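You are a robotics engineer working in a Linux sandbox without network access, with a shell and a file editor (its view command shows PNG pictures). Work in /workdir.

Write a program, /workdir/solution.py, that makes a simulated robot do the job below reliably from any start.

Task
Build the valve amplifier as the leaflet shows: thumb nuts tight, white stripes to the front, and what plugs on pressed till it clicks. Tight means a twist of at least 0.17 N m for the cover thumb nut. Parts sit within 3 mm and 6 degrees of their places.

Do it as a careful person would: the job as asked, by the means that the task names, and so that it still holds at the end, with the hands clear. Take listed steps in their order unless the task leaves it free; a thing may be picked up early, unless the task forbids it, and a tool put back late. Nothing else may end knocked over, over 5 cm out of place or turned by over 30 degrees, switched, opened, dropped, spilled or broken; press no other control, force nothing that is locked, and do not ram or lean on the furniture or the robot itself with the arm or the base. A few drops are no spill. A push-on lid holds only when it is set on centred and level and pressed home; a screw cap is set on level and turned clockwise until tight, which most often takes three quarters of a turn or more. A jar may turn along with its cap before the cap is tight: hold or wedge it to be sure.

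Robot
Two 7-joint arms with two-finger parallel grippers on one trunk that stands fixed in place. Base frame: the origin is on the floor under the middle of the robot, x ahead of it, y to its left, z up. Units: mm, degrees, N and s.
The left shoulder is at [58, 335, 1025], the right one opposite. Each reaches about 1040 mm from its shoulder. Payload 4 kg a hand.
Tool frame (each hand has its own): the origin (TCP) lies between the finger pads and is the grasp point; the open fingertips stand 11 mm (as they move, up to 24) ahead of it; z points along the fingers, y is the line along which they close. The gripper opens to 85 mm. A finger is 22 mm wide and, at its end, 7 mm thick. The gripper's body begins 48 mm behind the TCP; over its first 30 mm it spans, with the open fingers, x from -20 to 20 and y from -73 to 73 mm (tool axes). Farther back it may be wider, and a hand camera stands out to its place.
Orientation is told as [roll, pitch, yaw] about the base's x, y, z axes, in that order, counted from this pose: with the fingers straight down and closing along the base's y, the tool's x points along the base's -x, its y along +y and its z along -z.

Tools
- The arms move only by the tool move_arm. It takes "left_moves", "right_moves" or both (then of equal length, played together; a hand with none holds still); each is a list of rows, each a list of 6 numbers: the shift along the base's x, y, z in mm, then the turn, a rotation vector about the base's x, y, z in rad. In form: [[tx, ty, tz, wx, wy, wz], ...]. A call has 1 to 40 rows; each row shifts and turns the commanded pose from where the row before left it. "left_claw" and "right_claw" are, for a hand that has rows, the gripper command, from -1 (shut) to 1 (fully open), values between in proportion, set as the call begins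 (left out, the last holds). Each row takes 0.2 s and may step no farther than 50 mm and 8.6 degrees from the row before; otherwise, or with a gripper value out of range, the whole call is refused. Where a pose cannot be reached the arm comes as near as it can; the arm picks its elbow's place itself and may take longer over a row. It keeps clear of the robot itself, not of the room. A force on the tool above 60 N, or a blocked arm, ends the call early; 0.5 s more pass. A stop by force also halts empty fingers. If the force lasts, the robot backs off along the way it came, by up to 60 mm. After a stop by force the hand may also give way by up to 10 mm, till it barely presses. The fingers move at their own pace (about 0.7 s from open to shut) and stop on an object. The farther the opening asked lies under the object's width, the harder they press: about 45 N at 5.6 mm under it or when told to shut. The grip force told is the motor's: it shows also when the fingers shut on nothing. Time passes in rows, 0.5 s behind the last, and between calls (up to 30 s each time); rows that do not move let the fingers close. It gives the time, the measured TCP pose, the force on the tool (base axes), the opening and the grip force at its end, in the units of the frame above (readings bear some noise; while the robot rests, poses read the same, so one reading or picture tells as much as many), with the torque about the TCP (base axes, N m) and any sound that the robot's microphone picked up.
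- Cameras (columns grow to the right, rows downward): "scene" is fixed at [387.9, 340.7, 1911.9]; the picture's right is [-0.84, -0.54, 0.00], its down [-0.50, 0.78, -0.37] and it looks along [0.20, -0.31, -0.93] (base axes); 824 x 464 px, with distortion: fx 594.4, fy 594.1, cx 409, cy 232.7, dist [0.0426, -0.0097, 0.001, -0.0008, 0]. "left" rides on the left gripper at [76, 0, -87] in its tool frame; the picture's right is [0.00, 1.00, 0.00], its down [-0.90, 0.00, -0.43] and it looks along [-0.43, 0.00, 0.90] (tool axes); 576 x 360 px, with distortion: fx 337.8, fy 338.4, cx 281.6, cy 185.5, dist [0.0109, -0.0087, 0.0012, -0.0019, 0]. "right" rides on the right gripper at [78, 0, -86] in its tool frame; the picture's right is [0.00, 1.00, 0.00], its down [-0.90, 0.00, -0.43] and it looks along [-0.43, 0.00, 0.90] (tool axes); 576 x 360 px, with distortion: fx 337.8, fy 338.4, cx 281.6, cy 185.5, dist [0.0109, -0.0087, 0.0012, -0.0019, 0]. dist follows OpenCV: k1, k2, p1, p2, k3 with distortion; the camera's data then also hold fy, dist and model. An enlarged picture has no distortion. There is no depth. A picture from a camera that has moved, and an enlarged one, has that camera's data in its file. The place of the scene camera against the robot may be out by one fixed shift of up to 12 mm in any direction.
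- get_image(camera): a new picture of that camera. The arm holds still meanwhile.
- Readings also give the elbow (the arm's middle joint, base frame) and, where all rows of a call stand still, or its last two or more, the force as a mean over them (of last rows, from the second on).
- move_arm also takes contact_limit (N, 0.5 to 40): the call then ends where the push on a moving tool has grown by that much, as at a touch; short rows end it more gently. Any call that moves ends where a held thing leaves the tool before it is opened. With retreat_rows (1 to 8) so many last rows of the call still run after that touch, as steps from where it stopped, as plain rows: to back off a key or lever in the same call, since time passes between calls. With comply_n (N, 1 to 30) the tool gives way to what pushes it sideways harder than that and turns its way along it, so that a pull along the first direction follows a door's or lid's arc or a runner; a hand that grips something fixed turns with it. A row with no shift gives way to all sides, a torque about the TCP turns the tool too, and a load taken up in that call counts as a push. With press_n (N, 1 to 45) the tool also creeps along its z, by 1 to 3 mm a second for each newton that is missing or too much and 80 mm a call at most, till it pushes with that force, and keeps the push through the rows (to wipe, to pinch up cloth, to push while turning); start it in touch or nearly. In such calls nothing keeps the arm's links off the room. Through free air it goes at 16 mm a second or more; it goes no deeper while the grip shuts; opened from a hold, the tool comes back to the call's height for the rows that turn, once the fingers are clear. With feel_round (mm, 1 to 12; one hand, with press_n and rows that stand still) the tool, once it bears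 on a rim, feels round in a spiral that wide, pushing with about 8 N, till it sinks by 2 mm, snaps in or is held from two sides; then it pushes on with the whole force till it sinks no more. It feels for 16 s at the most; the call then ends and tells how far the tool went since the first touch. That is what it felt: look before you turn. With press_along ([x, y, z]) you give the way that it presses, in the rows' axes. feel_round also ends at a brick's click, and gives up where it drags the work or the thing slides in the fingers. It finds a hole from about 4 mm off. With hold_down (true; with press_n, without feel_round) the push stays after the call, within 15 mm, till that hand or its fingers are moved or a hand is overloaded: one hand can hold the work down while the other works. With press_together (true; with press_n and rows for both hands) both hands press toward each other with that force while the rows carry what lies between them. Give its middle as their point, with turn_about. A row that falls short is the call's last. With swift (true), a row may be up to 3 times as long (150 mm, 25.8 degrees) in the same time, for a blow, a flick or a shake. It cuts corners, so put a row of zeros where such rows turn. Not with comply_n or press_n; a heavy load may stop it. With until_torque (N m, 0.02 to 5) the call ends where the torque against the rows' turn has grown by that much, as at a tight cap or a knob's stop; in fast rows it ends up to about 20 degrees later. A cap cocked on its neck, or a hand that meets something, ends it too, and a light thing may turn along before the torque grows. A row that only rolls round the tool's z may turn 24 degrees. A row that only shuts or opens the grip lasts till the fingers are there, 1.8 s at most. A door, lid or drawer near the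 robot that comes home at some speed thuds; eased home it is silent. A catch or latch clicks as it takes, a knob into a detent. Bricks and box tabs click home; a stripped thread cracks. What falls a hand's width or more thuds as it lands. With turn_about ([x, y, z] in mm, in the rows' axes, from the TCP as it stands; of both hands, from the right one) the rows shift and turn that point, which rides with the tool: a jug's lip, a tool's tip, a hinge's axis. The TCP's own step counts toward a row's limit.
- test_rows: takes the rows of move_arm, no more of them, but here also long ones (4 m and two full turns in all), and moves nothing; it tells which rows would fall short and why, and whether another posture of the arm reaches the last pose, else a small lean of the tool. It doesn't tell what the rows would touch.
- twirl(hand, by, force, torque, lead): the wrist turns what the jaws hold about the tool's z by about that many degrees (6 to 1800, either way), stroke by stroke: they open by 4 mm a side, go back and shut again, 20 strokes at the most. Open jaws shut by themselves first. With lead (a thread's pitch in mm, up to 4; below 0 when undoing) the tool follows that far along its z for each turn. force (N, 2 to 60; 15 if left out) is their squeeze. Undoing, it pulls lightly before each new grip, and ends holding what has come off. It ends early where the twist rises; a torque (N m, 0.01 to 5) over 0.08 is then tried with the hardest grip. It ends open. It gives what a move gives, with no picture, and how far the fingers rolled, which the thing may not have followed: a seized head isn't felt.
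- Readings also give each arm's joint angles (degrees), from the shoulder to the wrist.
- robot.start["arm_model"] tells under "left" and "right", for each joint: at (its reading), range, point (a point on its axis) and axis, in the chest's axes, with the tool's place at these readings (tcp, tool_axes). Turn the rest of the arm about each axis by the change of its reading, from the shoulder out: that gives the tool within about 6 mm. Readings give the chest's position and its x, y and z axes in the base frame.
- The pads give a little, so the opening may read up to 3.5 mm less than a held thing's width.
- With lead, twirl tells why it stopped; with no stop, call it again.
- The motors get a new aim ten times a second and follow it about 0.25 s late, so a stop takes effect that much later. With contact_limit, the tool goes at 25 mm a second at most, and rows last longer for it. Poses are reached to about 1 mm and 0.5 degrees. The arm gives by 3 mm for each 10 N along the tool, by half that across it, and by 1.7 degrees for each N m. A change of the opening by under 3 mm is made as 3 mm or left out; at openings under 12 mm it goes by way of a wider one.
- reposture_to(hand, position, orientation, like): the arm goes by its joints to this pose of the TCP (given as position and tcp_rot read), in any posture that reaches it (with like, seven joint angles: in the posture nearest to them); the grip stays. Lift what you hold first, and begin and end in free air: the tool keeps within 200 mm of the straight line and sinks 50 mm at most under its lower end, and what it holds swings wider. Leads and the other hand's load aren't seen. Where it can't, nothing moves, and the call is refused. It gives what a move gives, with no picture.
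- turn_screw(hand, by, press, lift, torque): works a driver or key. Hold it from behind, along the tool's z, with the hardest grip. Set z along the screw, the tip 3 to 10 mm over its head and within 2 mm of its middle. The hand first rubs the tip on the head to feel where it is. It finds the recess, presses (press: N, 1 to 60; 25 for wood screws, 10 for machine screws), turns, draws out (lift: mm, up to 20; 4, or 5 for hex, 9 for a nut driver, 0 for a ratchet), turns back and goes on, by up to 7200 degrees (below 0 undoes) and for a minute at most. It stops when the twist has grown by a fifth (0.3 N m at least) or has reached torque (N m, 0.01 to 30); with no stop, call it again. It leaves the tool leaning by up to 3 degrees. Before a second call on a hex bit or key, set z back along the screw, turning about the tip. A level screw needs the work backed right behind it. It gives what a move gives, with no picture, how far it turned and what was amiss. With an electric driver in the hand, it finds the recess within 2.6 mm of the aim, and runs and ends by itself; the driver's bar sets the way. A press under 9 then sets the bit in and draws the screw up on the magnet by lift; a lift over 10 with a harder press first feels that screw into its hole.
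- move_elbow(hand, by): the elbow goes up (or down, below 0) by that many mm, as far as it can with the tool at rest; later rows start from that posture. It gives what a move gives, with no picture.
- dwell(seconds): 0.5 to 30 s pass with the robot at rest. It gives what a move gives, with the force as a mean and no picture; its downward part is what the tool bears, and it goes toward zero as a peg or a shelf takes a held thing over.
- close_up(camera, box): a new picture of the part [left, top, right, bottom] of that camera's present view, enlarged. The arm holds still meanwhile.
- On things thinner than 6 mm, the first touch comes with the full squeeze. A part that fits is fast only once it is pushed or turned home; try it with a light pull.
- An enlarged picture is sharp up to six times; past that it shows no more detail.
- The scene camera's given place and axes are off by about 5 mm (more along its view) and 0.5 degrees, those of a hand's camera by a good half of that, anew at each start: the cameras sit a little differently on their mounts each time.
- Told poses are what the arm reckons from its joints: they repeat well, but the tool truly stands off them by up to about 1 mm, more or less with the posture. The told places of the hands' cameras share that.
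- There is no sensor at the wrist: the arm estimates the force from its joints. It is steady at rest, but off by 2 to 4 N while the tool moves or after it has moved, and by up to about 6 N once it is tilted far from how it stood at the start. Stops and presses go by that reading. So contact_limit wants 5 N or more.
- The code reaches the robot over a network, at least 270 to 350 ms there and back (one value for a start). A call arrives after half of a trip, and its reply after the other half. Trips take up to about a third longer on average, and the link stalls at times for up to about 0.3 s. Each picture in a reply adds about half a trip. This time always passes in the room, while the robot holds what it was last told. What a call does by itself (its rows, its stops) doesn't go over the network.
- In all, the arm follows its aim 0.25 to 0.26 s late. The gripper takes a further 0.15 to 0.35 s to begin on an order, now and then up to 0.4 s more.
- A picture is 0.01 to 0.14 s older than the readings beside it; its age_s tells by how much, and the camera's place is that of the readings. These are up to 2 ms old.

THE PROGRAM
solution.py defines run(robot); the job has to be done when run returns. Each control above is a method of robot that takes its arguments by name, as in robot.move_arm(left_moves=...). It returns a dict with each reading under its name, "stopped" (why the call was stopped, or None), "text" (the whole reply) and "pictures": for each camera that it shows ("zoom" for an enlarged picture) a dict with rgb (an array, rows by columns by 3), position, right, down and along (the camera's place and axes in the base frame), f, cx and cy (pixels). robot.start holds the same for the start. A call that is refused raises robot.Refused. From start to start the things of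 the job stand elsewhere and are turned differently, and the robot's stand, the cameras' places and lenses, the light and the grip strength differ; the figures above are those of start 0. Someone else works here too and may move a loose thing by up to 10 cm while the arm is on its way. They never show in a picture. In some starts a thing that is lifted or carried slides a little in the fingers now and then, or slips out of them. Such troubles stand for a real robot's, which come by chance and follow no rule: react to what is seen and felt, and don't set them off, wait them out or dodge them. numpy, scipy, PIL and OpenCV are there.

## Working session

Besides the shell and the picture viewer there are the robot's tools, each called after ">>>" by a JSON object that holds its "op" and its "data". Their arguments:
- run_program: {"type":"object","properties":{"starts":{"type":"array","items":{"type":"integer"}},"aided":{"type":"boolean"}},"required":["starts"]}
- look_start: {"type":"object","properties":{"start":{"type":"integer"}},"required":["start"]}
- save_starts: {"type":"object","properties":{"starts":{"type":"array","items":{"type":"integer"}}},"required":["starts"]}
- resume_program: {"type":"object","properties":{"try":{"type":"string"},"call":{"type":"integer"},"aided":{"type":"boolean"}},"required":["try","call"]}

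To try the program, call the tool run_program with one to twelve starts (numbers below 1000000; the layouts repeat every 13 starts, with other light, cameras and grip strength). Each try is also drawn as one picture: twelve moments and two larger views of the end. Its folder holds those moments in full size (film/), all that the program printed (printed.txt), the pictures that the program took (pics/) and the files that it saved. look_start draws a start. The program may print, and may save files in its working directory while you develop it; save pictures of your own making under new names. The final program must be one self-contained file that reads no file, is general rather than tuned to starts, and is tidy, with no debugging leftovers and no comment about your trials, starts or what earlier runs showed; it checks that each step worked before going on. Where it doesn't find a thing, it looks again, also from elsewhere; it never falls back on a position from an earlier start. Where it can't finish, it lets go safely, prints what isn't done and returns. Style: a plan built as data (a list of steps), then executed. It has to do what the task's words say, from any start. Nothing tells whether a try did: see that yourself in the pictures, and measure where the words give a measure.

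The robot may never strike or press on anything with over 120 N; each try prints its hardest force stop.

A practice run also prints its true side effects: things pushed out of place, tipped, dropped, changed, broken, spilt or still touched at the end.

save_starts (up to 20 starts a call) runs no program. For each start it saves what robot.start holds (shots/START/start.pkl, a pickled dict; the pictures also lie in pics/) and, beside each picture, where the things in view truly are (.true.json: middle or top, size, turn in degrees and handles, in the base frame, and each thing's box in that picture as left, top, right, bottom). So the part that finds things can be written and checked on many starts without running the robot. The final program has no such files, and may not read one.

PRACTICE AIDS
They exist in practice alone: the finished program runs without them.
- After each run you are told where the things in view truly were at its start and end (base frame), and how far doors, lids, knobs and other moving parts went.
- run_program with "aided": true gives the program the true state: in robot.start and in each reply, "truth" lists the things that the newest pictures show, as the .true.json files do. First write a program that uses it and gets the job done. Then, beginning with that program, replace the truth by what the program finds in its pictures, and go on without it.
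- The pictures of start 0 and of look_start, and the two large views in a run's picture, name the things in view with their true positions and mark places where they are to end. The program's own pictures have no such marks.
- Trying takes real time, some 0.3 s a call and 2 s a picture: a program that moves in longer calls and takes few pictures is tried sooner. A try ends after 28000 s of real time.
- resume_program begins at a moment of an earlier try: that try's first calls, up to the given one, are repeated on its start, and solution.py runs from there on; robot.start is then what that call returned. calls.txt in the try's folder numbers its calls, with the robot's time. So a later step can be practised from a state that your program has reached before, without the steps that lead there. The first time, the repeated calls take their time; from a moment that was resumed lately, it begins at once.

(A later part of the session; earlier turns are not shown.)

```bash
cd /workdir && cat src/62_job.py
```

```text
# ---------------------------------------------------------------------------
# The job
# ---------------------------------------------------------------------------

TIGHT = 0.25  # N m: the twist that a thumb nut has to stand twice running, with a reserve over what is asked


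class Job(Workplace):
    def choose(self, kind, seat):
        """The next move toward getting a thing of this kind onto the seat."""
        best = NO_MOVE
        things = sorted(self.loose(kind), key=lambda thing: (distance(thing.pose, seat.pose) > 25, not thing.upright,
                                                            not thing.read, distance(thing.pose, seat.pose)))
        things = things[:1] if things and distance(things[0].pose, seat.pose) <= 25 else things
        for thing in things:
            best = min(best, self.planner.next_move(thing, seat), key=lambda move: move.cost)
            if best.cost < 16:
                return best
        if best.cost == np.inf or best.margin < 3:
            for thing in things if best is NO_MOVE else [best.thing]:
                clearing = self.planner.clearing_move(thing)
                if clearing.cost < np.inf:
                    return clearing
        if best.cost == np.inf:
            raise Trouble(f"no {kind.name} can be gripped" if things else f"no {kind.name} was found")
        return best

    def room(self, thing, tool, width):
        return margins(tool[None], np.array([width]), self.terrain(thing))[0]

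    def approach(self, kind, seat):
        """Plans a move and brings the hand over its thing, till a look from there bears the plan out."""
        studied = None
        for _ in range(7):
            if not self.loose(kind):
                self.hunt(kind)
            move = self.choose(kind, seat)
            thing, hand, before = move.thing, move.hand, move.thing.pose
            informed = thing.read or move.place is not seat
            log('plan', thing.kind.name, thing.middle, round(lean(thing.pose)), hand.name, round(move.cost, 1), 'margin', move.margin, 'w', move.width, 'tilts', 180 - round(lean(thing.pose @ move.grasp)), 180 - round(lean(move.goal @ move.grasp)), 'to', move.goal[:3, 3], round(lean(move.goal)), move.place is seat)  #DEV
            if not thing.read and (move.place is seat if thing.kind.plug else thing.lying):
                self.study(studied := thing)
                continue
            opening = opening_for(move.width, move.margin)
            tool = thing.pose @ move.grasp
            self.use(hand)
            self.go(hand, raised(tool, max(30, self.terrain().headroom([tool], gripper_points(opening))[0])), opening)
            view = hand.picture(around(thing.middle, thing.shape.radius + 35))
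            seen = shows_well(view, thing, self.scene.bodies(thing), 0.45)
            if seen and thing not in review(self.scene, [view], thing):
                hand.mishaps.append(hand.aim)
                self.miss(thing)
                continue
            if seen and thing.kind.shape is KNOB and thing.upright:
                seen = read_stripe(view, thing, self.scene.bodies(thing))
            if not seen and thing is not studied:
                self.study(studied := thing)
            elif informed and angle_between(before, thing.pose) < 8:
                if self.room(thing, thing.pose @ move.grasp, move.width) >= min(move.margin, 5):
                    return move
        raise Trouble(f"the {kind.name} could not be made out")

    def pick(self, move):
        """Comes down around the thing, grips it and lifts it."""
        thing, hand = move.thing, move.hand
        tool = thing.pose @ move.grasp
        hand.move(raised(tool, hand.aim[2, 3] - tool[2, 3]))
        if not hand.creep(tool):
            raise Trouble(f"the fingers met something on the way down to a {thing.kind.name}")
        view = hand.picture(around(thing.middle, thing.shape.radius + 8))
        others = self.scene.bodies(thing)
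        fit = fit_edges([view], thing, belief((1.5, 1.5, 0.7), (1, 1, 2)), others, (2.5, 1.5, 0.8), 1.5)
        log('at grasp', round(fit.support, 2), fit.count, round(sighting(view, thing, others)[1], 1), motion(thing.pose, fit.pose, thing.middle) * [1, 1, 1, 57, 57, 57], 'hand off', apply(inverse(fit.pose @ move.grasp), hand.aim[:3, 3]))  #DEV
        share, likeness = sighting(view, thing, others)
        if share > 0.3 and fit.support < (0.3 if likeness > -0.5 else 0.6):
            raise Trouble(f"the {thing.kind.name} is no longer between the fingers")
        thing.pose = fit.pose if fit.support > 0.45 else thing.pose
        if distance(hand.aim, thing.pose @ move.grasp) > 1.3:
            hand.creep(pose(hand.aim[:3, :3], (thing.pose @ move.grasp)[:3, 3]))
        hand.grip(0)
        load = Load(hand, thing, squared(thing.kind, inverse(thing.pose) @ hand.aim), move.width)
        if not load.gripped:
            raise Trouble(f"the fingers did not close on the {thing.kind.name}")
        start = hand.aim
        for height in (22, 44):  # what has clicked into a socket takes a pull
            if hand.move(raised(start, height), step=11)["stopped"]:
                break
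            if hand.pose[2, 3] > start[2, 3] + 12:
                self.scene.things.remove(thing)
                self.load = load
                return
        else:
            hand.move(start, step=11, contact_limit=30)
        raise Trouble(f"the {thing.kind.name} did not come up")

    def line_up(self, place, goal):
        """Looks at the held thing and its place, and moves it to just over it. Gives how far it was off."""
        load, hand, thing = self.load, self.load.hand, self.load.thing
        thing.pose = hand.aim @ inverse(load.grasp)
        view = hand.picture(np.vstack([around(thing.middle, thing.shape.radius), around(goal[:3, 3], 62)]))
        thing.pose = hand.aim @ inverse(load.grasp)
        if not load.gripped:
            raise Trouble(f"the {thing.kind.name} has slipped")
        if place.holder is self.scene.chassis:
            self.confirm_chassis(view, thing)
        elif place.holder:
            fit = self.scene.fit(place.holder, [view], extra=[thing])
            log('holder', round(fit.support, 2), fit.count, fit.pose[:3, 3] - place.holder.pose[:3, 3])  #DEV
            if fit.support > 0.45 and fit.count > 10:
                place.holder.pose = pose(place.holder.pose[:3, :3], fit.pose[:3, 3])
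        backdrop = [body for body in self.scene.bodies() if body is not self.scene.table]  # foreign things lie on that
        fit = fit_held(view, thing, backdrop)
        if fit.support < 0.3 and sighting(view, Body(thing.shape, fit.pose), backdrop)[1] < 1:
            raise Trouble(f"the {thing.kind.name} is not between the fingers as it was")
        thing.pose = fit.pose
        if thing.kind.shape is KNOB and thing.upright:
            read_stripe(view, thing, self.scene.bodies())
        load.grasp, goal = inverse(thing.pose) @ hand.aim, place.now(goal)
        tool, height = goal @ load.grasp, place.entry + 4
        off = max(np.linalg.norm(apply(goal, z * Z)[:2] - apply(thing.pose, z * Z)[:2]) for z in (thing.shape.low[2], 20))
        log('line up', thing.pose[:3, 3] - goal[:3, 3], round(angle_between(thing.pose, goal), 1), round(off, 2))  #DEV
        if not self.room(thing, raised(tool, place.home + 1), load.width):
            raise Trouble(f"the {thing.kind.name} sits badly between the fingers")
        level = raised(tool, max(hand.aim[2, 3] - tool[2, 3], height))
        if not hand.creep(level, raised(tool, height)):
            raise Trouble(f"the {thing.kind.name} met something on its way")
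        return off

    def height(self, goal):
        """How high the held thing is over its goal."""
        return self.load.hand.pose[2, 3] - (goal @ self.load.grasp)[2, 3]

    def lower(self, place, goal):
        """Lowers the held thing till it touches, and tells whether it went into its place."""
        for _ in range(2):
            self.load.hand.move(raised(goal @ self.load.grasp, place.home - 4), step=2 + place.entry // 20, contact_limit=7)
            log('lowered', round(self.height(goal), 1))  #DEV
            if self.height(goal) < place.gate:
                return True
        return not place.holder

    def put(self, place, planned):
        """Carries the held thing to its place and lets it in there. Gives its pose."""
        load, hand = self.load, self.load.hand
        tool = place.now(planned) @ load.grasp
        self.go(hand, raised(tool, max(place.entry + 15, self.terrain().headroom([tool], load.points)[0])))
        for attempt in range(3):
            for look in range(3 if place.holder else 1):
                if self.line_up(place, planned) < 0.9 and look:
                    break
            goal = place.now(planned)
            if self.lower(place, goal):
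                return goal
            if attempt:
                hand.push(9, feel_round=4)
                log('felt', round(self.height(goal), 1), (hand.pose - goal @ load.grasp)[:2, 3])  #DEV
                if self.height(goal) < place.entry - 3:
                    goal = shift(*(hand.pose - goal @ load.grasp)[:2, 3], 0) @ goal
                    if self.lower(place, goal):
                        return goal
            if not hand.rise(place.entry + 8 - (hand.aim - goal @ load.grasp)[2, 3]):
                return goal  # only its place can hold it down
        raise Trouble(f"the {load.thing.kind.name} did not go into its place")

    def let_go(self, goal):
        """Opens the fingers and draws the hand up. The thing stays at the goal."""
        hand, thing, width = self.load.hand, self.load.thing, self.load.width
        hand.ease_off()
        opening = opening_for(width, max(self.room(thing, hand.pose, width), 2))
        hand.grip(opening)
        self.load, thing.pose = None, goal
        self.scene.things.append(thing)
        hand.rise(max(25, self.terrain().headroom([hand.aim], gripper_points(opening))[0]))

    def press(self):
        """Presses the held thing home, harder and harder till it clicks."""
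        hand = self.load.hand
        for force in (28, 37, 45):
            if not self.link.clicked:
                hand.push(force)
        if not self.link.clicked:
            hand.move(raised(hand.aim, -6), step=2)

    def check(self, hand, thing, seat):
        """Whether a thing sits on its seat, stripe to the front."""
        for bearing in (None, 0, 35, -35):
            if bearing is not None:
                front = direction(heading(-self.scene.chassis.pose[:3, 1]) + bearing, 32)
                if not (hand := self.look_from(apply(thing.pose, 20 * Z), front, 260)):
                    continue
            view, others = hand.picture(around(thing.middle, thing.shape.radius + 35)), self.scene.bodies(thing)
            self.confirm_chassis(view)
            fit = fit_edges([view], thing, belief(1.5, (1.5, 1.5, 3)), others, (2.5, 1.5, 0.8), 1.5)
            T = find_stripe(view, thing.kind.shape, fit.pose, others) if thing.kind.striped else fit.pose
            off = inverse(self.scene.chassis.pose @ seat) @ (fit.pose if T is None else T)
            twisted = abs(wrap(heading(off[:3, 0]), thing.kind.period)) * (thing.kind.period > 15)
            log('check', thing.kind.name, T is not None, round(fit.support, 2), fit.count, off[:3, 3], round(lean(off), 1), round(wrap(heading(off[:3, 0]), thing.kind.period), 1))  #DEV
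            sits = fit.support > 0.35 and np.linalg.norm(off[:2, 3]) < 3 and lean(off) < 5 and twisted < 5
            if T is not None and fit.support > 0.35:
                return sits
        return sits and thing.kind.plug  # a plug's key has let it in only the right way round

    def mount(self, kind, seat):
        """Makes the next move toward having a thing of this kind on the seat. Tells whether it now sits there."""
        place = Place(self.scene.chassis.pose @ seat, self.scene.chassis, kind.entry, kind.gate, kind.home)
        if not (thing := self.scene.seated(seat)):
            move = self.approach(kind, place)
            self.pick(move)
            self.link.clicked = False
            thing, goal = move.thing, self.put(move.place, move.goal)
            if move.place is place and kind.clicks:
                self.press()
            self.let_go(raised(goal, 0 if self.link.clicked else move.place.home))
            thing.mounted = move.place is place and self.link.clicked == kind.clicks
        thing.mounted = thing.mounted and self.check(self.hand_near(thing), thing, seat)
        thing.stripe_seen = thing.stripe_seen and (thing.mounted or not thing.kind.plug)
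        return thing.mounted

    def hand_near(self, thing):
        """A hand whose camera is at a thing."""
        hand = min(self.hands, key=lambda hand: distance(hand.pose, thing.pose))
        return hand if hand.sees(thing.middle, 350) else self.look_from(thing.middle, direction(180, 15), 260) or hand

    def tighten(self, kind, seat):
        """Turns the thumb nut on this seat clockwise, stroke by stroke. Tells whether it is tight."""
        if not (nut := self.scene.seated(seat)):
            self.mount(kind, seat)
            return False
        hand, hold, first, sweep = self.planner.strokes(nut, self.scene.chassis.pose @ seat)
        log('strokes', hand.name, 180 - round(lean(hold)), first, sweep)  #DEV

        def tool(yaw, height):
            return shift(apply(self.scene.chassis.pose @ seat, height * Z)) @ turn(Z, yaw) @ hold

        def arc(start, end, height):
            return [tool(yaw, height) for yaw in np.linspace(start, end, int(abs(end - start) / 22) + 2)[1:]]

        yaw, twists = first - sweep / 2, [0]
        self.use(hand)
        self.go(hand, tool(yaw, 40), HALF_OPEN)
        view = hand.picture(around(nut.middle, 70))
        self.confirm_chassis(view)
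        if sighting(view, nut, self.scene.bodies(nut))[1] < 0:
            nut.mounted = False
            raise Trouble("a thumb nut is not on its stud")
        hand.move(tool(yaw, 40))
        hand.creep(tool(yaw, 1.5))
        for _ in range(32):
            hand.follow(arc(yaw, first, 1.5), swift=True)
            if hand.off(tool(first, 1.5), 3.5):
                raise Trouble("the hand did not get round a thumb nut")
            hand.grip(0)
            if hand.width < 18:
                raise Trouble("the fingers did not close on a thumb nut")
            yaw = first - sweep + 5
            if hand.follow(arc(first, yaw, 0.5), swift=True, until_torque=0.55)["stopped"]:
                yaw = yaw - 5 + (heading(hand.pose[:3, 1]) - heading(tool(yaw, 0)[:3, 1]) + 20) % 360 - 20
                hand.follow([tool(yaw, 0.5)] * 3)
            held = hand.reading("wrist_torque")[2]  # the joints' friction is in this, and stays when the fingers open
            hand.grip(HALF_OPEN)
            twists.append(held - hand.reading("wrist_torque")[2])
            log('stroke', round(first - yaw), held, round(twists[-1], 2))  #DEV
            if min(twists[-2:]) > TIGHT:
                nut.pose = self.scene.chassis.pose @ seat
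                return hand.rise(40)
        raise Trouble("a thumb nut did not get tight")

    def recover(self):
        """After a trouble: frees the hands, sets down what one still holds, and looks for what got lost."""
        load = self.load
        self.link.call("dwell", seconds=1.5)
        for hand in self.hands:
            hand.aim = hand.pose
            hand.mishaps.append(hand.aim)
            hand.ease_off()
            if hand.reading("grasp_force") > 8 and not (load and load.hand is hand):
                hand.grip(max(hand.width + 14, HALF_OPEN))
        if not load:
            return
        hand, thing = load.hand, load.thing
        load.troubles += 1
        thing.stripe_seen = False
        if load.gripped and not hand.rise(20):
            return self.let_go(hand.pose @ inverse(load.grasp))
        if load.gripped and load.troubles < 3 and (way := self.planner.way_down(hand, thing, load.grasp, load.width)):
            return self.let_go(self.put(*way))
        thing.pose = hand.pose @ inverse(load.grasp)
        if hand.width > 2.5:
            if load.troubles < 6 and (spots := self.planner.roomy_spots(thing.shape.radius, self.terrain())):
                over = shift(spots[load.troubles // 4 % len(spots)] - thing.middle) @ hand.pose
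                self.go(hand, raised(over, self.terrain().headroom([over], load.points)[0]))
            hand.move(raised(hand.aim, -200), step=5, contact_limit=7)
            thing.pose = hand.pose @ inverse(load.grasp)
        hand.grip(min(max(hand.width, load.width) + 12, 85))
        self.load = None
        hand.rise(60)
        self.hunt(thing.kind, np.r_[thing.middle[:2], self.scene.floor(thing.middle[None]) + 10])

    def attempt(self, action, *arguments):
        """What the action gives, or None after a trouble."""
        try:
            if self.troubled:
                self.recover()
            self.troubled = False
            return action(self, *arguments)
        except (Trouble, ValueError) as trouble:
            log(traceback.format_exc() if isinstance(trouble, ValueError) else '')  #DEV
            print(f"  {trouble}")
            self.troubled = True

    def carry_out(self, step):
        """Tries a step till it is done, and tells whether it is."""
        for hand in self.hands:
            hand.mishaps.clear()
        return any(self.attempt(step.action, *step.arguments) for _ in range(step.tries))

    def withdraw(self):
        """Takes both hands clear of the work."""
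        for hand in sorted(self.hands, key=lambda hand: hand.parked):
            self.park(hand)
        return True


@dataclass
class Step:
    name: str
    action: object  # a method of the job that tells whether the step is done
    arguments: tuple = ()
    tries: int = 14


def make_plan():
    """The steps of the leaflet, in its order."""
    plan = [Step("find the chassis and the parts", Job.survey, tries=3)]
    for kind in KINDS.values():
        for number, seat in enumerate(kind.seats, 1):
            plan.append(Step(f"put on {kind.name} {number}", Job.mount, (kind, seat)))
            if kind.shape is NUT:
                plan.append(Step(f"tighten {kind.name} {number}", Job.tighten, (kind, seat), tries=6))
    return plan


def run(robot):
    job, plan = Job(robot), make_plan()
    plan = begin(job, plan)  #DEV
    for number, step in enumerate(plan):
        if not job.carry_out(step):
            print("FAILED", step.name); DEV['failed'] = DEV.get('failed', 0) + 1  #DEV
            if DEV['failed'] < 2: continue  #DEV
            print("not done:", ", ".join(left.name for left in plan[number:]))
            break
        print("done:", step.name)
        checkpoint(job, plan[number + 1:])  #DEV
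    if not job.carry_out(Step("take the hands clear", Job.withdraw, tries=8)):
        print("not done: take the hands clear")
```

```bash
cd /workdir && cat src/10_geom.py src/20_shape.py src/30_parts.py
```

```text
import functools
import heapq
import itertools
import re
from dataclasses import dataclass, replace

import cv2
import numpy as np
from scipy import ndimage
from scipy.spatial.transform import Rotation

# ---------------------------------------------------------------------------
# Poses: 4 x 4 matrices, in mm and degrees
# ---------------------------------------------------------------------------

X, Y, Z = np.eye(3)


def unit(v):
    v = np.asarray(v, float)
    return v / np.maximum(np.linalg.norm(v, axis=-1, keepdims=True), 1e-12)


def pose(rotation=None, position=(0, 0, 0)):
    T = np.eye(4)
    if rotation is not None:
        T[:3, :3] = rotation
    T[:3, 3] = position
    return T


def shift(*offset):
    return pose(None, offset[0] if len(offset) == 1 else offset)


def raised(T, height):
    return shift(height * Z) @ T


def turn(axis, degrees, about=(0, 0, 0)):
    R = cv2.Rodrigues(unit(axis) * np.radians(degrees))[0]
    return pose(R, about - R @ about)


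def twist(step, about):
    """The motion of a shift step[:3] and a rotation vector step[3:] about a point."""
    R = cv2.Rodrigues(np.asarray(step[3:], float))[0]
    return pose(R, about - R @ about + step[:3])


def inverse(T):
    return np.linalg.inv(T)


def apply(T, points):
    return np.asarray(points, float) @ T[:3, :3].T + T[:3, 3]


def carried(poses, points):
    """These points of a frame, at each of its poses."""
    poses = np.asarray(poses, np.float32)
    return points.astype(np.float32) @ poses[:, :3, :3].swapaxes(1, 2) + poses[:, None, :3, 3]


def rotvec(R):
    return Rotation.from_matrix(R).as_rotvec()


def motion(A, B, about):
    """The shift of a point and the rotation vector that take pose A to pose B."""
    moved = B @ inverse(A)
    return np.r_[apply(moved, about) - about, rotvec(moved[:3, :3])]


def angle_between(A, B):
    return np.degrees(np.linalg.norm(rotvec(A[:3, :3] @ B[:3, :3].T)))


def distance(A, B):
    return np.linalg.norm(A[:3, 3] - B[:3, 3])


def wrap(degrees, period=360):
    return (degrees + period / 2) % period - period / 2


def heading(v):
    return np.degrees(np.arctan2(v[1], v[0]))


def direction(bearing, slant):
    """The unit vector that leans from the upright by the slant, toward this bearing."""
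    return (turn(Z, bearing) @ turn(Y, slant))[:3, 2]


def lean(T):
    """How far the z axis of a pose is off the upright."""
    return np.degrees(np.arccos(np.clip(T[2, 2], -1, 1)))


# ---------------------------------------------------------------------------
# Shapes: turned profiles, boxes and painted marks
# ---------------------------------------------------------------------------

# How each material may look, the commonest look first (then in shade or in glare): its colour in an
# evenly exposed picture, and how much its brightness and its two hues vary.
LOOKS = {
    "mat": [(168, 143, 103, .13, .025, .03), (110, 92, 66, .22, .03, .035), (56, 46, 33, .3, .04, .05)],
    "table": [(165, 94, 60, .16, .05, .04), (190, 133, 99, .13, .07, .04), (100, 56, 38, .3, .07, .05)],
    "plate": [(218, 207, 156, .1, .025, .045), (170, 153, 102, .2, .03, .04)],
    "wall": [(159, 147, 97, .23, .03, .045)],
    "cheek": [(115, 80, 54, .25, .05, .045)],
    "china": [(238, 238, 225, .1, .03, .035)],
    "china side": [(186, 178, 149, .16, .035, .065)],
    "hole": [(24, 23, 17, .47, .14, .14)],
    "groove": [(85, 80, 72, .35, .035, .035), (168, 168, 157, .22, .03, .03)],
    "mark": [(205, 110, 100, .2, .15, .05)],
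    "iron": [(76, 69, 59, .27, .05, .09), (154, 63, 15, .2, .1, .12)],
    "steel": [(172, 167, 146, .25, .045, .09)],
    "green top": [(76, 106, 91, .13, .065, .03), (130, 155, 140, .22, .05, .03)],
    "green": [(46, 64, 52, .22, .1, .04)],
    "brass": [(174, 139, 57, .17, .04, .07), (230, 220, 170, .12, .04, .12)],
    "brass side": [(100, 67, 23, .22, .06, .12)],
    "orange": [(211, 131, 62, .18, .09, .1), (108, 41, 9, .25, .1, .1), (48, 12, 3, .25, .12, .08)],
    "black": [(44, 36, 26, .32, .06, .1), (56, 53, 50, .38, .04, .04)],
    "stripe": [(215, 212, 200, .2, .05, .06)],
    "blue": [(62, 102, 172, .23, .11, .1), (121, 134, 166, .27, .08, .1), (45, 68, 84, .2, .12, .1)],
    "lid": [(224, 227, 221, .13, .04, .05), (112, 106, 97, .25, .04, .04)],
    "red": [(142, 44, 29, .25, .16, .08)],
    "brown": [(78, 45, 24, .3, .07, .07)],
    "glass": [(100, 94, 82, .38, .04, .05), (95, 62, 42, .3, .15, .06), (45, 37, 24, .2, .05, .07)],
    "mirror": [(120, 122, 121, .42, .035, .035), (62, 50, 40, .32, .09, .08), (195, 190, 170, .1, .03, .04)],
    "wood top": [(228, 209, 157, .11, .03, .045)],
    "wood": [(139, 109, 68, .26, .04, .045)],
    "bore": [(85, 62, 32, .33, .05, .06)],
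    "gloss": [(47, 44, 41, .15, .035, .03), (125, 105, 85, .4, .08, .1)],
    "pins": [(91, 83, 73, .45, .06, .06)],
    "finger": [(45, 44, 44, .5, .06, .06)],
    "rubber": [(30, 29, 29, .3, .06, .06)],
    "pad": [(140, 135, 135, .3, .06, .06)],
}
MATERIAL = {name: index for index, name in enumerate(LOOKS)}
PALETTE = np.float32([looks[0][:3] for looks in LOOKS.values()])
SHINY = np.array([name in ("steel", "mirror", "glass", "finger", "lid", "gloss", "pins") for name in LOOKS])
DOUBT = np.float32([0.4 if name == "glass" else 3.5 - 2 * shiny for name, shiny in zip(LOOKS, SHINY)])  # from one pixel


class Shape:
    """A solid in its own frame, which can be traced by rays and gives its edges.

    lathes: ((x, y), profile); a profile is r, z, material, r, z, ... and runs upward on the outside.
    boxes: (low corner, high corner, side material, top material).
    marks: thin boxes of paint, as (low corner, high corner, material).
    """

    def __init__(self, lathes=(), boxes=(), marks=()):
        self.lathes, self.boxes, self.marks = list(lathes), list(boxes), list(marks)
        bands = [(*centre, *profile[i:i + 2], *profile[i + 3:i + 5], MATERIAL[profile[i + 2]])
                 for centre, profile in self.lathes for i in range(0, len(profile) - 2, 3)]
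        self.bands = np.array(bands, float).reshape(-1, 7)
        blocks = self.boxes + [(low, high, paint, paint) for low, high, paint in self.marks]
        self.blocks = np.array([(*low, *high, MATERIAL[side], MATERIAL[top])
                                for low, high, side, top in blocks], float).reshape(-1, 8)
        x, y, r0, z0, r1, z1, _ = self.bands.T
        r = np.maximum(r0, r1)
        self.low = np.vstack([np.c_[x - r, y - r, np.minimum(z0, z1)], self.blocks[:, :3]]).min(0)
        self.high = np.vstack([np.c_[x + r, y + r, np.maximum(z0, z1)], self.blocks[:, 3:6]]).max(0)
        self.middle = (self.low + self.high) / 2
        self.radius = np.linalg.norm(self.high - self.low) / 2
        lows, highs = self.blocks[:, :3], self.blocks[:, 3:6]
        self.bounds = np.vstack([np.c_[x, y, (z0 + z1) / 2, np.hypot(r, (z1 - z0) / 2)],  # a ball round each piece
                                 np.c_[(lows + highs) / 2, np.linalg.norm(highs - lows, axis=1) / 2]])
        self.drums = self._drums()

    def plain(self):
        """The same without its marks."""
        return Shape(self.lathes, self.boxes) if self.marks else self

    def _drums(self):
        """Upright cylinders (x, y, r, bottom, top) that enclose the turned parts."""
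        drums = []
        for x, y, r0, z0, r1, z1, _ in self.bands:
            if z1 > z0:
                r = max(r0, r1)
                if drums and drums[-1][:2] == [x, y] and abs(drums[-1][2] - r) < 1.5 and drums[-1][4] >= z0:
                    drums[-1][2], drums[-1][4] = max(drums[-1][2], r), z1
                else:
                    drums.append([x, y, r, z0, z1])
        return np.array(drums, float).reshape(-1, 5)

    def gap(self, points):
        """The distance from each point to the solid, below zero inside it."""
        p = points[:, None, :]
        x, y, r, bottom, top = self.drums.T
        outside = np.stack([np.hypot(p[..., 0] - x, p[..., 1] - y) - r,
                            np.maximum(bottom - p[..., 2], p[..., 2] - top)], -1)
        boxes = self.blocks[:len(self.boxes)]
        gaps = [np.linalg.norm(np.maximum(d, 0), axis=-1) + np.minimum(d.max(-1), 0)
                for d in (outside, np.maximum(boxes[:, :3] - p, p - boxes[:, 3:6]))]
        return np.hstack(gaps).min(1)

    @functools.lru_cache(maxsize=None)
    def skin(self, spacing):
        """Points spread over the surface, with their normals, materials and areas."""
        points, normals, materials, areas = [], [], [], []

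        def spread(length, least=1):
            count = max(least, int(round(length / spacing)))
            return (np.arange(count) + 0.5) / count

        for x, y, r0, z0, r1, z1, material in self.bands:
            length = np.hypot(r1 - r0, z1 - z0)
            steps = spread(length)
            for ring, s in enumerate(steps):
                r = r0 + s * (r1 - r0)
                a = 2 * np.pi * spread(2 * np.pi * r, 4) + 2.4 * ring
                points.append(np.c_[x + r * np.cos(a), y + r * np.sin(a), z0 + s * (z1 - z0) + 0 * a])
                normals.append(np.c_[(z1 - z0) * np.cos(a), (z1 - z0) * np.sin(a), r0 - r1 + 0 * a] / length)
                materials.append(np.full(len(a), material))
                areas.append(np.full(len(a), 2 * np.pi * r * length / len(a) / len(steps)))
        for block, axis, end in itertools.product(self.blocks[:len(self.boxes)], range(3), (0, 1)):
            size = block[3:6] - block[:3]
            grid = np.array(list(itertools.product(*(spread(size[k]) if k != axis else [end] for k in range(3)))))
            points.append(block[:3] + size * grid)
            normals.append(np.tile(np.eye(3)[axis] * (2 * end - 1), (len(grid), 1)))
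            materials.append(np.full(len(grid), block[7] if (axis, end) == (2, 1) else block[6]))
            areas.append(np.full(len(grid), size.prod() / size[axis] / len(grid)))
        points, normals = np.vstack(points), np.vstack(normals)
        bare = np.ones(len(points), bool) if not (self.boxes and self.lathes) else self.gap(points + normals) > -0.5
        return points[bare], normals[bare], np.concatenate(materials).astype(int)[bare], np.concatenate(areas)[bare]

    @functools.lru_cache(maxsize=None)
    def hull(self, spacing):
        """Points on the surface and along its edges, to test for collisions."""
        points = np.vstack([self.skin(spacing)[0], self.edges(self.middle, spacing)[0]])
        points = points[self.gap(points) > -1]
        return points[np.unique(np.round(points / (0.6 * spacing)), axis=0, return_index=True)[1]]

    def trace(self, eye, rays):
        """The distance along each ray to the surface (inf for a miss), and the material there."""
        to_middles = self.bounds[:, :3] - eye
        met = (rays @ to_middles.T) ** 2 > np.sum(to_middles ** 2, 1) - self.bounds[:, 3] ** 2
        ray, piece = np.nonzero(met[:, :len(self.bands)])
        box_ray, box = np.nonzero(met[:, len(self.bands):])
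        rays = np.where(np.abs(rays) < 1e-9, 1e-9, rays)
        with np.errstate(all="ignore"):
            (x, y, r0, z0, r1, z1, band_material), (dx, dy, dz) = self.bands[piece].T, rays[ray].T
            ox, oy, flat = eye[0] - x, eye[1] - y, z1 == z0
            slope = (r1 - r0) / np.where(flat, 1, z1 - z0)
            r_eye = r0 + slope * (eye[2] - z0)
            a, b = dx * dx + dy * dy - (slope * dz) ** 2, ox * dx + oy * dy - r_eye * slope * dz
            root = np.sqrt(b * b - a * (ox * ox + oy * oy - r_eye ** 2))
            t = np.where(flat, (z0 - eye[2]) / dz, (-b - np.sign(z1 - z0) * root) / a)
            r, z = np.hypot(ox + t * dx, oy + t * dy), eye[2] + t * dz
            t[~np.where(flat, (r - r0) * (r - r1) <= 0, (z - z0) * (z - z1) <= 0)] = np.inf
        blocks = self.blocks[box].T
        ends = (blocks[:6].reshape(2, 3, -1) - eye[:, None]) / rays[box_ray].T
        enter, leave = np.minimum(*ends), np.maximum(*ends)
        t_box = functools.reduce(np.maximum, enter)
        t_box[t_box > functools.reduce(np.minimum, leave)] = np.inf
        ray, t = np.concatenate([ray, box_ray]), np.concatenate([t, t_box])
        materials = np.concatenate([band_material, np.where(enter[2] == t_box, blocks[7], blocks[6])])
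        hits = np.flatnonzero((t > 0) & (t < np.inf))
        hits = hits[np.argsort(-t[hits])]  # the nearest is written last
        depth, material = np.full(len(rays), np.inf), np.full(len(rays), -1)
        depth[ray[hits]], material[ray[hits]] = t[hits], materials[hits]
        return depth, material

    def edges(self, eye, spacing):
        """Points on the creases and on the outline as seen from the eye, with their tangents."""
        points, tangents = [], []

        def along(length):
            count = max(1, int(round(length / spacing)))
            return (np.arange(count) + 0.5) / count

        for x, y, r in {(x, y, (r, z)) for x, y, r0, z0, r1, z1, _ in self.bands
                        for r, z in ((r0, z0), (r1, z1)) if r > 0}:
            r, z = r
            a = 2 * np.pi * along(max(2 * np.pi * r, 12 * spacing))
            points.append(np.c_[x + r * np.cos(a), y + r * np.sin(a), z + 0 * a])
            tangents.append(np.c_[-np.sin(a), np.cos(a), 0 * a])
        for x, y, r0, z0, r1, z1, _ in self.bands:
            if z1 - z0 < 1.5:
                continue
            s = along(np.hypot(r1 - r0, z1 - z0))
            r, z, slope = r0 + s * (r1 - r0), z0 + s * (z1 - z0), (r1 - r0) / (z1 - z0)
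            cosine = (r0 + slope * (eye[2] - z0)) / max(np.hypot(eye[0] - x, eye[1] - y), 1e-6)
            if abs(cosine) < 1:
                for a in np.arctan2(eye[1] - y, eye[0] - x) + np.array([-1, 1]) * np.arccos(cosine):
                    points.append(np.c_[x + r * np.cos(a), y + r * np.sin(a), z])
                    tangents.append(np.tile(unit([slope * np.cos(a), slope * np.sin(a), 1]), (len(s), 1)))
        for block in self.blocks:
            low, size = block[:3], block[3:6] - block[:3]
            for axis, corner in itertools.product(range(3), itertools.product((0, 1), repeat=2)):
                across = np.insert(np.array(corner, float), axis, 0)
                if size[axis] > 1 and not np.any((size < 1) & (across == 1)):
                    direction = np.eye(3)[axis]
                    points.append(low + size * (across + np.outer(along(size[axis]), direction)))
                    tangents.append(np.tile(direction, (len(points[-1]), 1)))
        return np.vstack(points), np.vstack(tangents)


@dataclass(eq=False)
class Body:
    """A shape at a pose in the base frame."""
    shape: Shape
    pose: np.ndarray

    @property
    def middle(self):
        return apply(self.pose, self.shape.middle)

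    def gap(self, points):
        return self.shape.gap(apply(inverse(self.pose), points))


def trace(bodies, eye, rays):
    """For each ray: the distance to the first body met, its material and its number (-1 for none)."""
    depth, material, owner = np.full(len(rays), np.inf), np.full(len(rays), -1), np.full(len(rays), -1)
    for number, body in enumerate(bodies):
        to_middle = body.middle - eye
        near = np.flatnonzero(to_middle @ to_middle - (rays @ to_middle) ** 2 < body.shape.radius ** 2)
        if len(near):
            t, m = body.shape.trace(apply(inverse(body.pose), eye), rays[near] @ body.pose[:3, :3])
            closer = t < depth[near]
            depth[near[closer]], material[near[closer]], owner[near[closer]] = t[closer], m[closer], number
    return depth, material, owner


# ---------------------------------------------------------------------------
# The kit. Each part has its origin in the face that it sits on, z up and its stripe toward -y.
# The chassis has its origin in the middle of its plate, and its front toward -y.
# ---------------------------------------------------------------------------

TABLE_HEIGHT = 750.0  # about; the chassis tells it more closely
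PLATE_HEIGHT = 50.0
MAT_THICKNESS = 11.0
SOCKET_HEIGHT = 12.0
RING_HEIGHT = 15.0
STUD_TOP = 61.0

FILTER_SOCKETS = [(-52, 62), (52, 62)]
RECTIFIER_SOCKETS = [(0, -12)]
POWER_SOCKETS = [(-122, -12), (-61, -12), (61, -12), (122, -12)]
DRIVER_SOCKETS = [(-122, -74), (122, -74)]
SOCKETS = FILTER_SOCKETS + RECTIFIER_SOCKETS + POWER_SOCKETS + DRIVER_SOCKETS
STUDS = [(-118, 62), (118, 62)]
FUSE_HOLDER = (0, 62)
SHAFTS = [(-58, -72), (0, -72), (58, -72)]

CHASSIS = Shape(
    lathes=[(c, (16.5, 0, "china side", 16.5, 12, "china", 10.3, 12, "groove", 0, 12)) for c in SOCKETS]
    + [(FUSE_HOLDER, (8.6, 0, "black", 8.6, 22.5, "iron", 4.7, 22.5, "hole", 0, 22.5))]
    + [(c, (3, 43.5, "steel", 3, 60, "steel", 2, STUD_TOP, "steel", 0, STUD_TOP)) for c in STUDS]
    + [(c, (5.7, 0, "steel", 5.7, 2, "steel", 2.9, 2, "steel", 2.9, 15.5, "steel", 2, 16.5, "steel", 0, 16.5))
       for c in SHAFTS],
    boxes=[((-149.7, -104.7, -PLATE_HEIGHT), (149.7, 104.7, 0), "wall", "plate"),
           ((149.7, -106, -PLATE_HEIGHT), (162, 106, 0.3), "cheek", "cheek"),
           ((-162, -106, -PLATE_HEIGHT), (-149.7, 106, 0.3), "cheek", "cheek")]
    + [((x - 22.5, y - 22.5, 0), (x + 22.5, y + 22.5, 43.5), "iron", "iron") for x, y in STUDS],
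    marks=[((x - 1, y - 15.7, 12), (x + 1, y - 11.7, 12.05), "mark") for x, y in SOCKETS])


def octal_base(paint):
    return 0, -12, paint, 4, -12, paint, 4, -9.5, "pins", 9.5, -9.5, "pins", 9.5, 0, paint, 15.3, 0, paint, 15.3, 20


def valve(paint, radius, height):
    dome = [(radius, height - 13), (0.84 * radius, height - 6.5), (0.5 * radius, height - 2), (0.1 * radius, height)]
    profile = (*octal_base(paint), "glass", min(radius, 14), 20, "glass", radius, 30, "glass",
               *dome[0], "mirror", *dome[1], "mirror", *dome[2], "mirror", *dome[3], "mirror", 0, height)
    return Shape([((0, 0), profile)], marks=[((-2, -15.4, 1), (2, -15.3, 19.5), "stripe")])


RECTIFIER, POWER_VALVE, DRIVER = valve("black", 18, 91), valve("brown", 14, 77), valve("red", 13, 57)
CAPACITOR = Shape([((0, 0), (*octal_base("black"), "blue", 14.9, 20.2, "blue", 14.9, 57,
                             "blue", 13.3, 59, "blue", 11.5, 59, "lid", 0, 59))],
                  marks=[((-2, -15.4, 1), (2, -15.3, 55), "stripe")])
COVER = Shape([((0, 0), (4.5, 49.05, "hole", 0, 49.05))], [((-28.1, -28.1, 0), (28.1, 28.1, 49), "green", "green top")])
NUT = Shape([((0, 0), (0, 0, "hole", 3, 0, "brass", 7, 0, "brass side", 7, 5, "brass", 12.4, 5, "brass side",
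                       12.4, 14, "brass", 3, 14, "hole", 0, 14))])
FUSE = Shape([((0, 0), (0, -20, "steel", 3.2, -20, "steel", 3.2, 0, "orange", 9, 0, "orange", 9, 13,
                        "orange", 8, 14, "orange", 0, 14))])
KNOB = Shape([((0, 0), (0, 0, "hole", 4, 0, "black", 13, 0, "black", 13, 17.8, "gloss", 12, 18.8, "gloss", 0, 18.8))],
             marks=[((-1.1, -13.1, 1.2), (1.1, -13, 17.8), "stripe"), ((-1.1, -12, 18.8), (1.1, -1.5, 18.85), "stripe")])
RING = Shape([((0, 0), (18, 0, "wood", 18, RING_HEIGHT, "wood top", 11, RING_HEIGHT, "bore", 11, 0, "mat", 0, 0))])
FUSE_STAND = Shape([((0, 0), (11.8, 0, "wood", 11.8, 21, "wood top", 4.5, 21, "hole", 0, 21))])


@dataclass(eq=False)
class Kind:
    """A kind of thing: its shape, how it comes to rest, and how it goes onto the chassis."""
    name: str
    shape: Shape
    count: int
    radius: float = 0.0  # of the drum on which it lies on its side
    seats: tuple = ()  # its poses on the chassis
    entry: float = 0.0  # how high over its seat it stands if it misses
    gate: float = 0.0  # once it is lower than this, it has gone in
    home: float = 0.0  # how high over its seat it then comes to rest, till it is made fast
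    period: int = 15  # the least turn after which it looks the same, as far as the planner cares
    plug: bool = False  # stands upright only in a ring
    clicks: bool = True

    @property
    def striped(self):
        return bool(self.shape.marks)

    @property
    def least_gain(self):
        return 1.5 * self.shape.radius ** 2

    def standing(self, yaw=0.0):
        return turn(Z, yaw) @ shift(0, 0, RING_HEIGHT if self.plug else FUSE_STAND.high[2] * (self.shape is FUSE))

    def lying(self, yaw):
        return shift(0, 0, self.radius) @ turn(Z, yaw) @ turn(Y, 90) @ shift(-self.shape.middle[2] * Z)

    def rests(self):
        """Its poses on level ground, with its middle over the origin."""
        if self.shape is COVER:
            return [self.standing(yaw) for yaw in range(0, 90, 15)]
        on_its_head = [shift(self.shape.high[2] * Z) @ turn(Y, 180)] * (self.shape in (FUSE, NUT))
        return [self.standing(), *on_its_head, *(self.lying(yaw) for yaw in range(0, 360, 15) if self.radius)]


def seats(places, height):
    return tuple(shift(x, y, height) for x, y in places)


def plug_kind(name, shape, radius, sockets):
    return Kind(name, shape, len(sockets), radius, seats(sockets, SOCKET_HEIGHT), 12, 6.5, 2.5, period=360, plug=True)


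KINDS = {kind.name: kind for kind in (
    Kind("cover", COVER, 2, 28.1, seats(STUDS, 0), entry=44, gate=3, period=90, clicks=False),
    Kind("thumb nut", NUT, 2, 12.2, seats(STUDS, 49), entry=12, gate=9, home=6, clicks=False),
    Kind("fuse carrier", FUSE, 1, 9, seats([FUSE_HOLDER], 22.5), entry=20, gate=16, home=2.5),
    plug_kind("capacitor", CAPACITOR, 15.1, FILTER_SOCKETS),
    plug_kind("rectifier", RECTIFIER, 17.5, RECTIFIER_SOCKETS),
    plug_kind("power valve", POWER_VALVE, 15, POWER_SOCKETS),
    plug_kind("driver valve", DRIVER, 15, DRIVER_SOCKETS),
    Kind("knob", KNOB, 3, 13, seats(SHAFTS, 3), entry=13.5, gate=9, home=1.7, period=360),
    Kind("ring", RING, 9), Kind("fuse stand", FUSE_STAND, 1))}


def fingertip(width):
    """How far the fingertips stand ahead of the TCP at this opening."""
    return np.sqrt(57.15 ** 2 - (width / 2 - 5.7) ** 2) - 32.6


def pad_edges(width):
    """The light edges of the finger pads, as the hand's camera sees them, against the dark of the fingers."""
    half, tip = width / 2, fingertip(width)
    return Shape(boxes=[((10, -200, -200), (10.7, 200, 200), "rubber", "rubber")],
                 marks=[((10.7, y, tip - 38), (10.75, y + 5.1, tip - 4.1), "pad") for y in (half + 1.7, -half - 6.8)])


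@functools.lru_cache(maxsize=None)
def gripper(width):
    """The hand and its wrist in the tool frame, at an opening in whole mm."""
    half, tip, shut = width / 2, fingertip(width), 1 - width / 85
    knuckle = np.array([half + 7, tip - 45])
    corner = np.array([half + 25, tip - 51])
    links = [((12.7, -77.6), knuckle, 19.5, 5), (knuckle, corner, 13.5, 2),
             (corner, (62 - 4 * shut, 26 * shut - 90), 13.5, 4), ((62 - 4 * shut, 26 * shut - 90), (40, -85), 8, 2)]
    side = [((-11, half, tip - 38), (11, half + 7, tip)), ((-7.5, half + 7, tip - 45), (7.5, half + 13, tip - 6))]
    for start, end, depth, count in links:
        side += [((-depth, y - 6, z - 6), (depth, y + 6, z + 6)) for y, z in np.linspace(start, end, count + 1)]
    boxes = side + [((low[0], -high[1], low[2]), (high[0], -low[1], high[2])) for low, high in side]
    boxes += [((-15, -20, -62), (15, 20, -49)), ((-15, -33, -74), (15, 33, -62)), ((-20, -43, -100), (20, 43, -74)),
              ((-53, -17, -121), (-28, 17, -83)), ((67, -13, -116), (99, 13, -83)), ((38, -6, -126), (70, 6, -103)),
              ((30, -49, -170), (79, 49, -136))]
    barrel = (0, -370, "finger", 62, -370, "finger", 62, -255, "finger", 38, -255, "finger", 38, -98, "finger", 0, -98)
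    return Shape([((0, 0), barrel)], [(low, high, "finger", "finger") for low, high in boxes])


@functools.lru_cache(maxsize=None)
def gripper_points(width):
    """Points on the hand, closest together at its fingertips."""
    zones = ((5, -20, 50), (11, -125, -20), (24, -400, -125))
    hulls = [(gripper(width).hull(spacing), low, high) for spacing, low, high in zones]
    return np.vstack([points[(low < points[:, 2]) & (points[:, 2] <= high)] for points, low, high in hulls])
```

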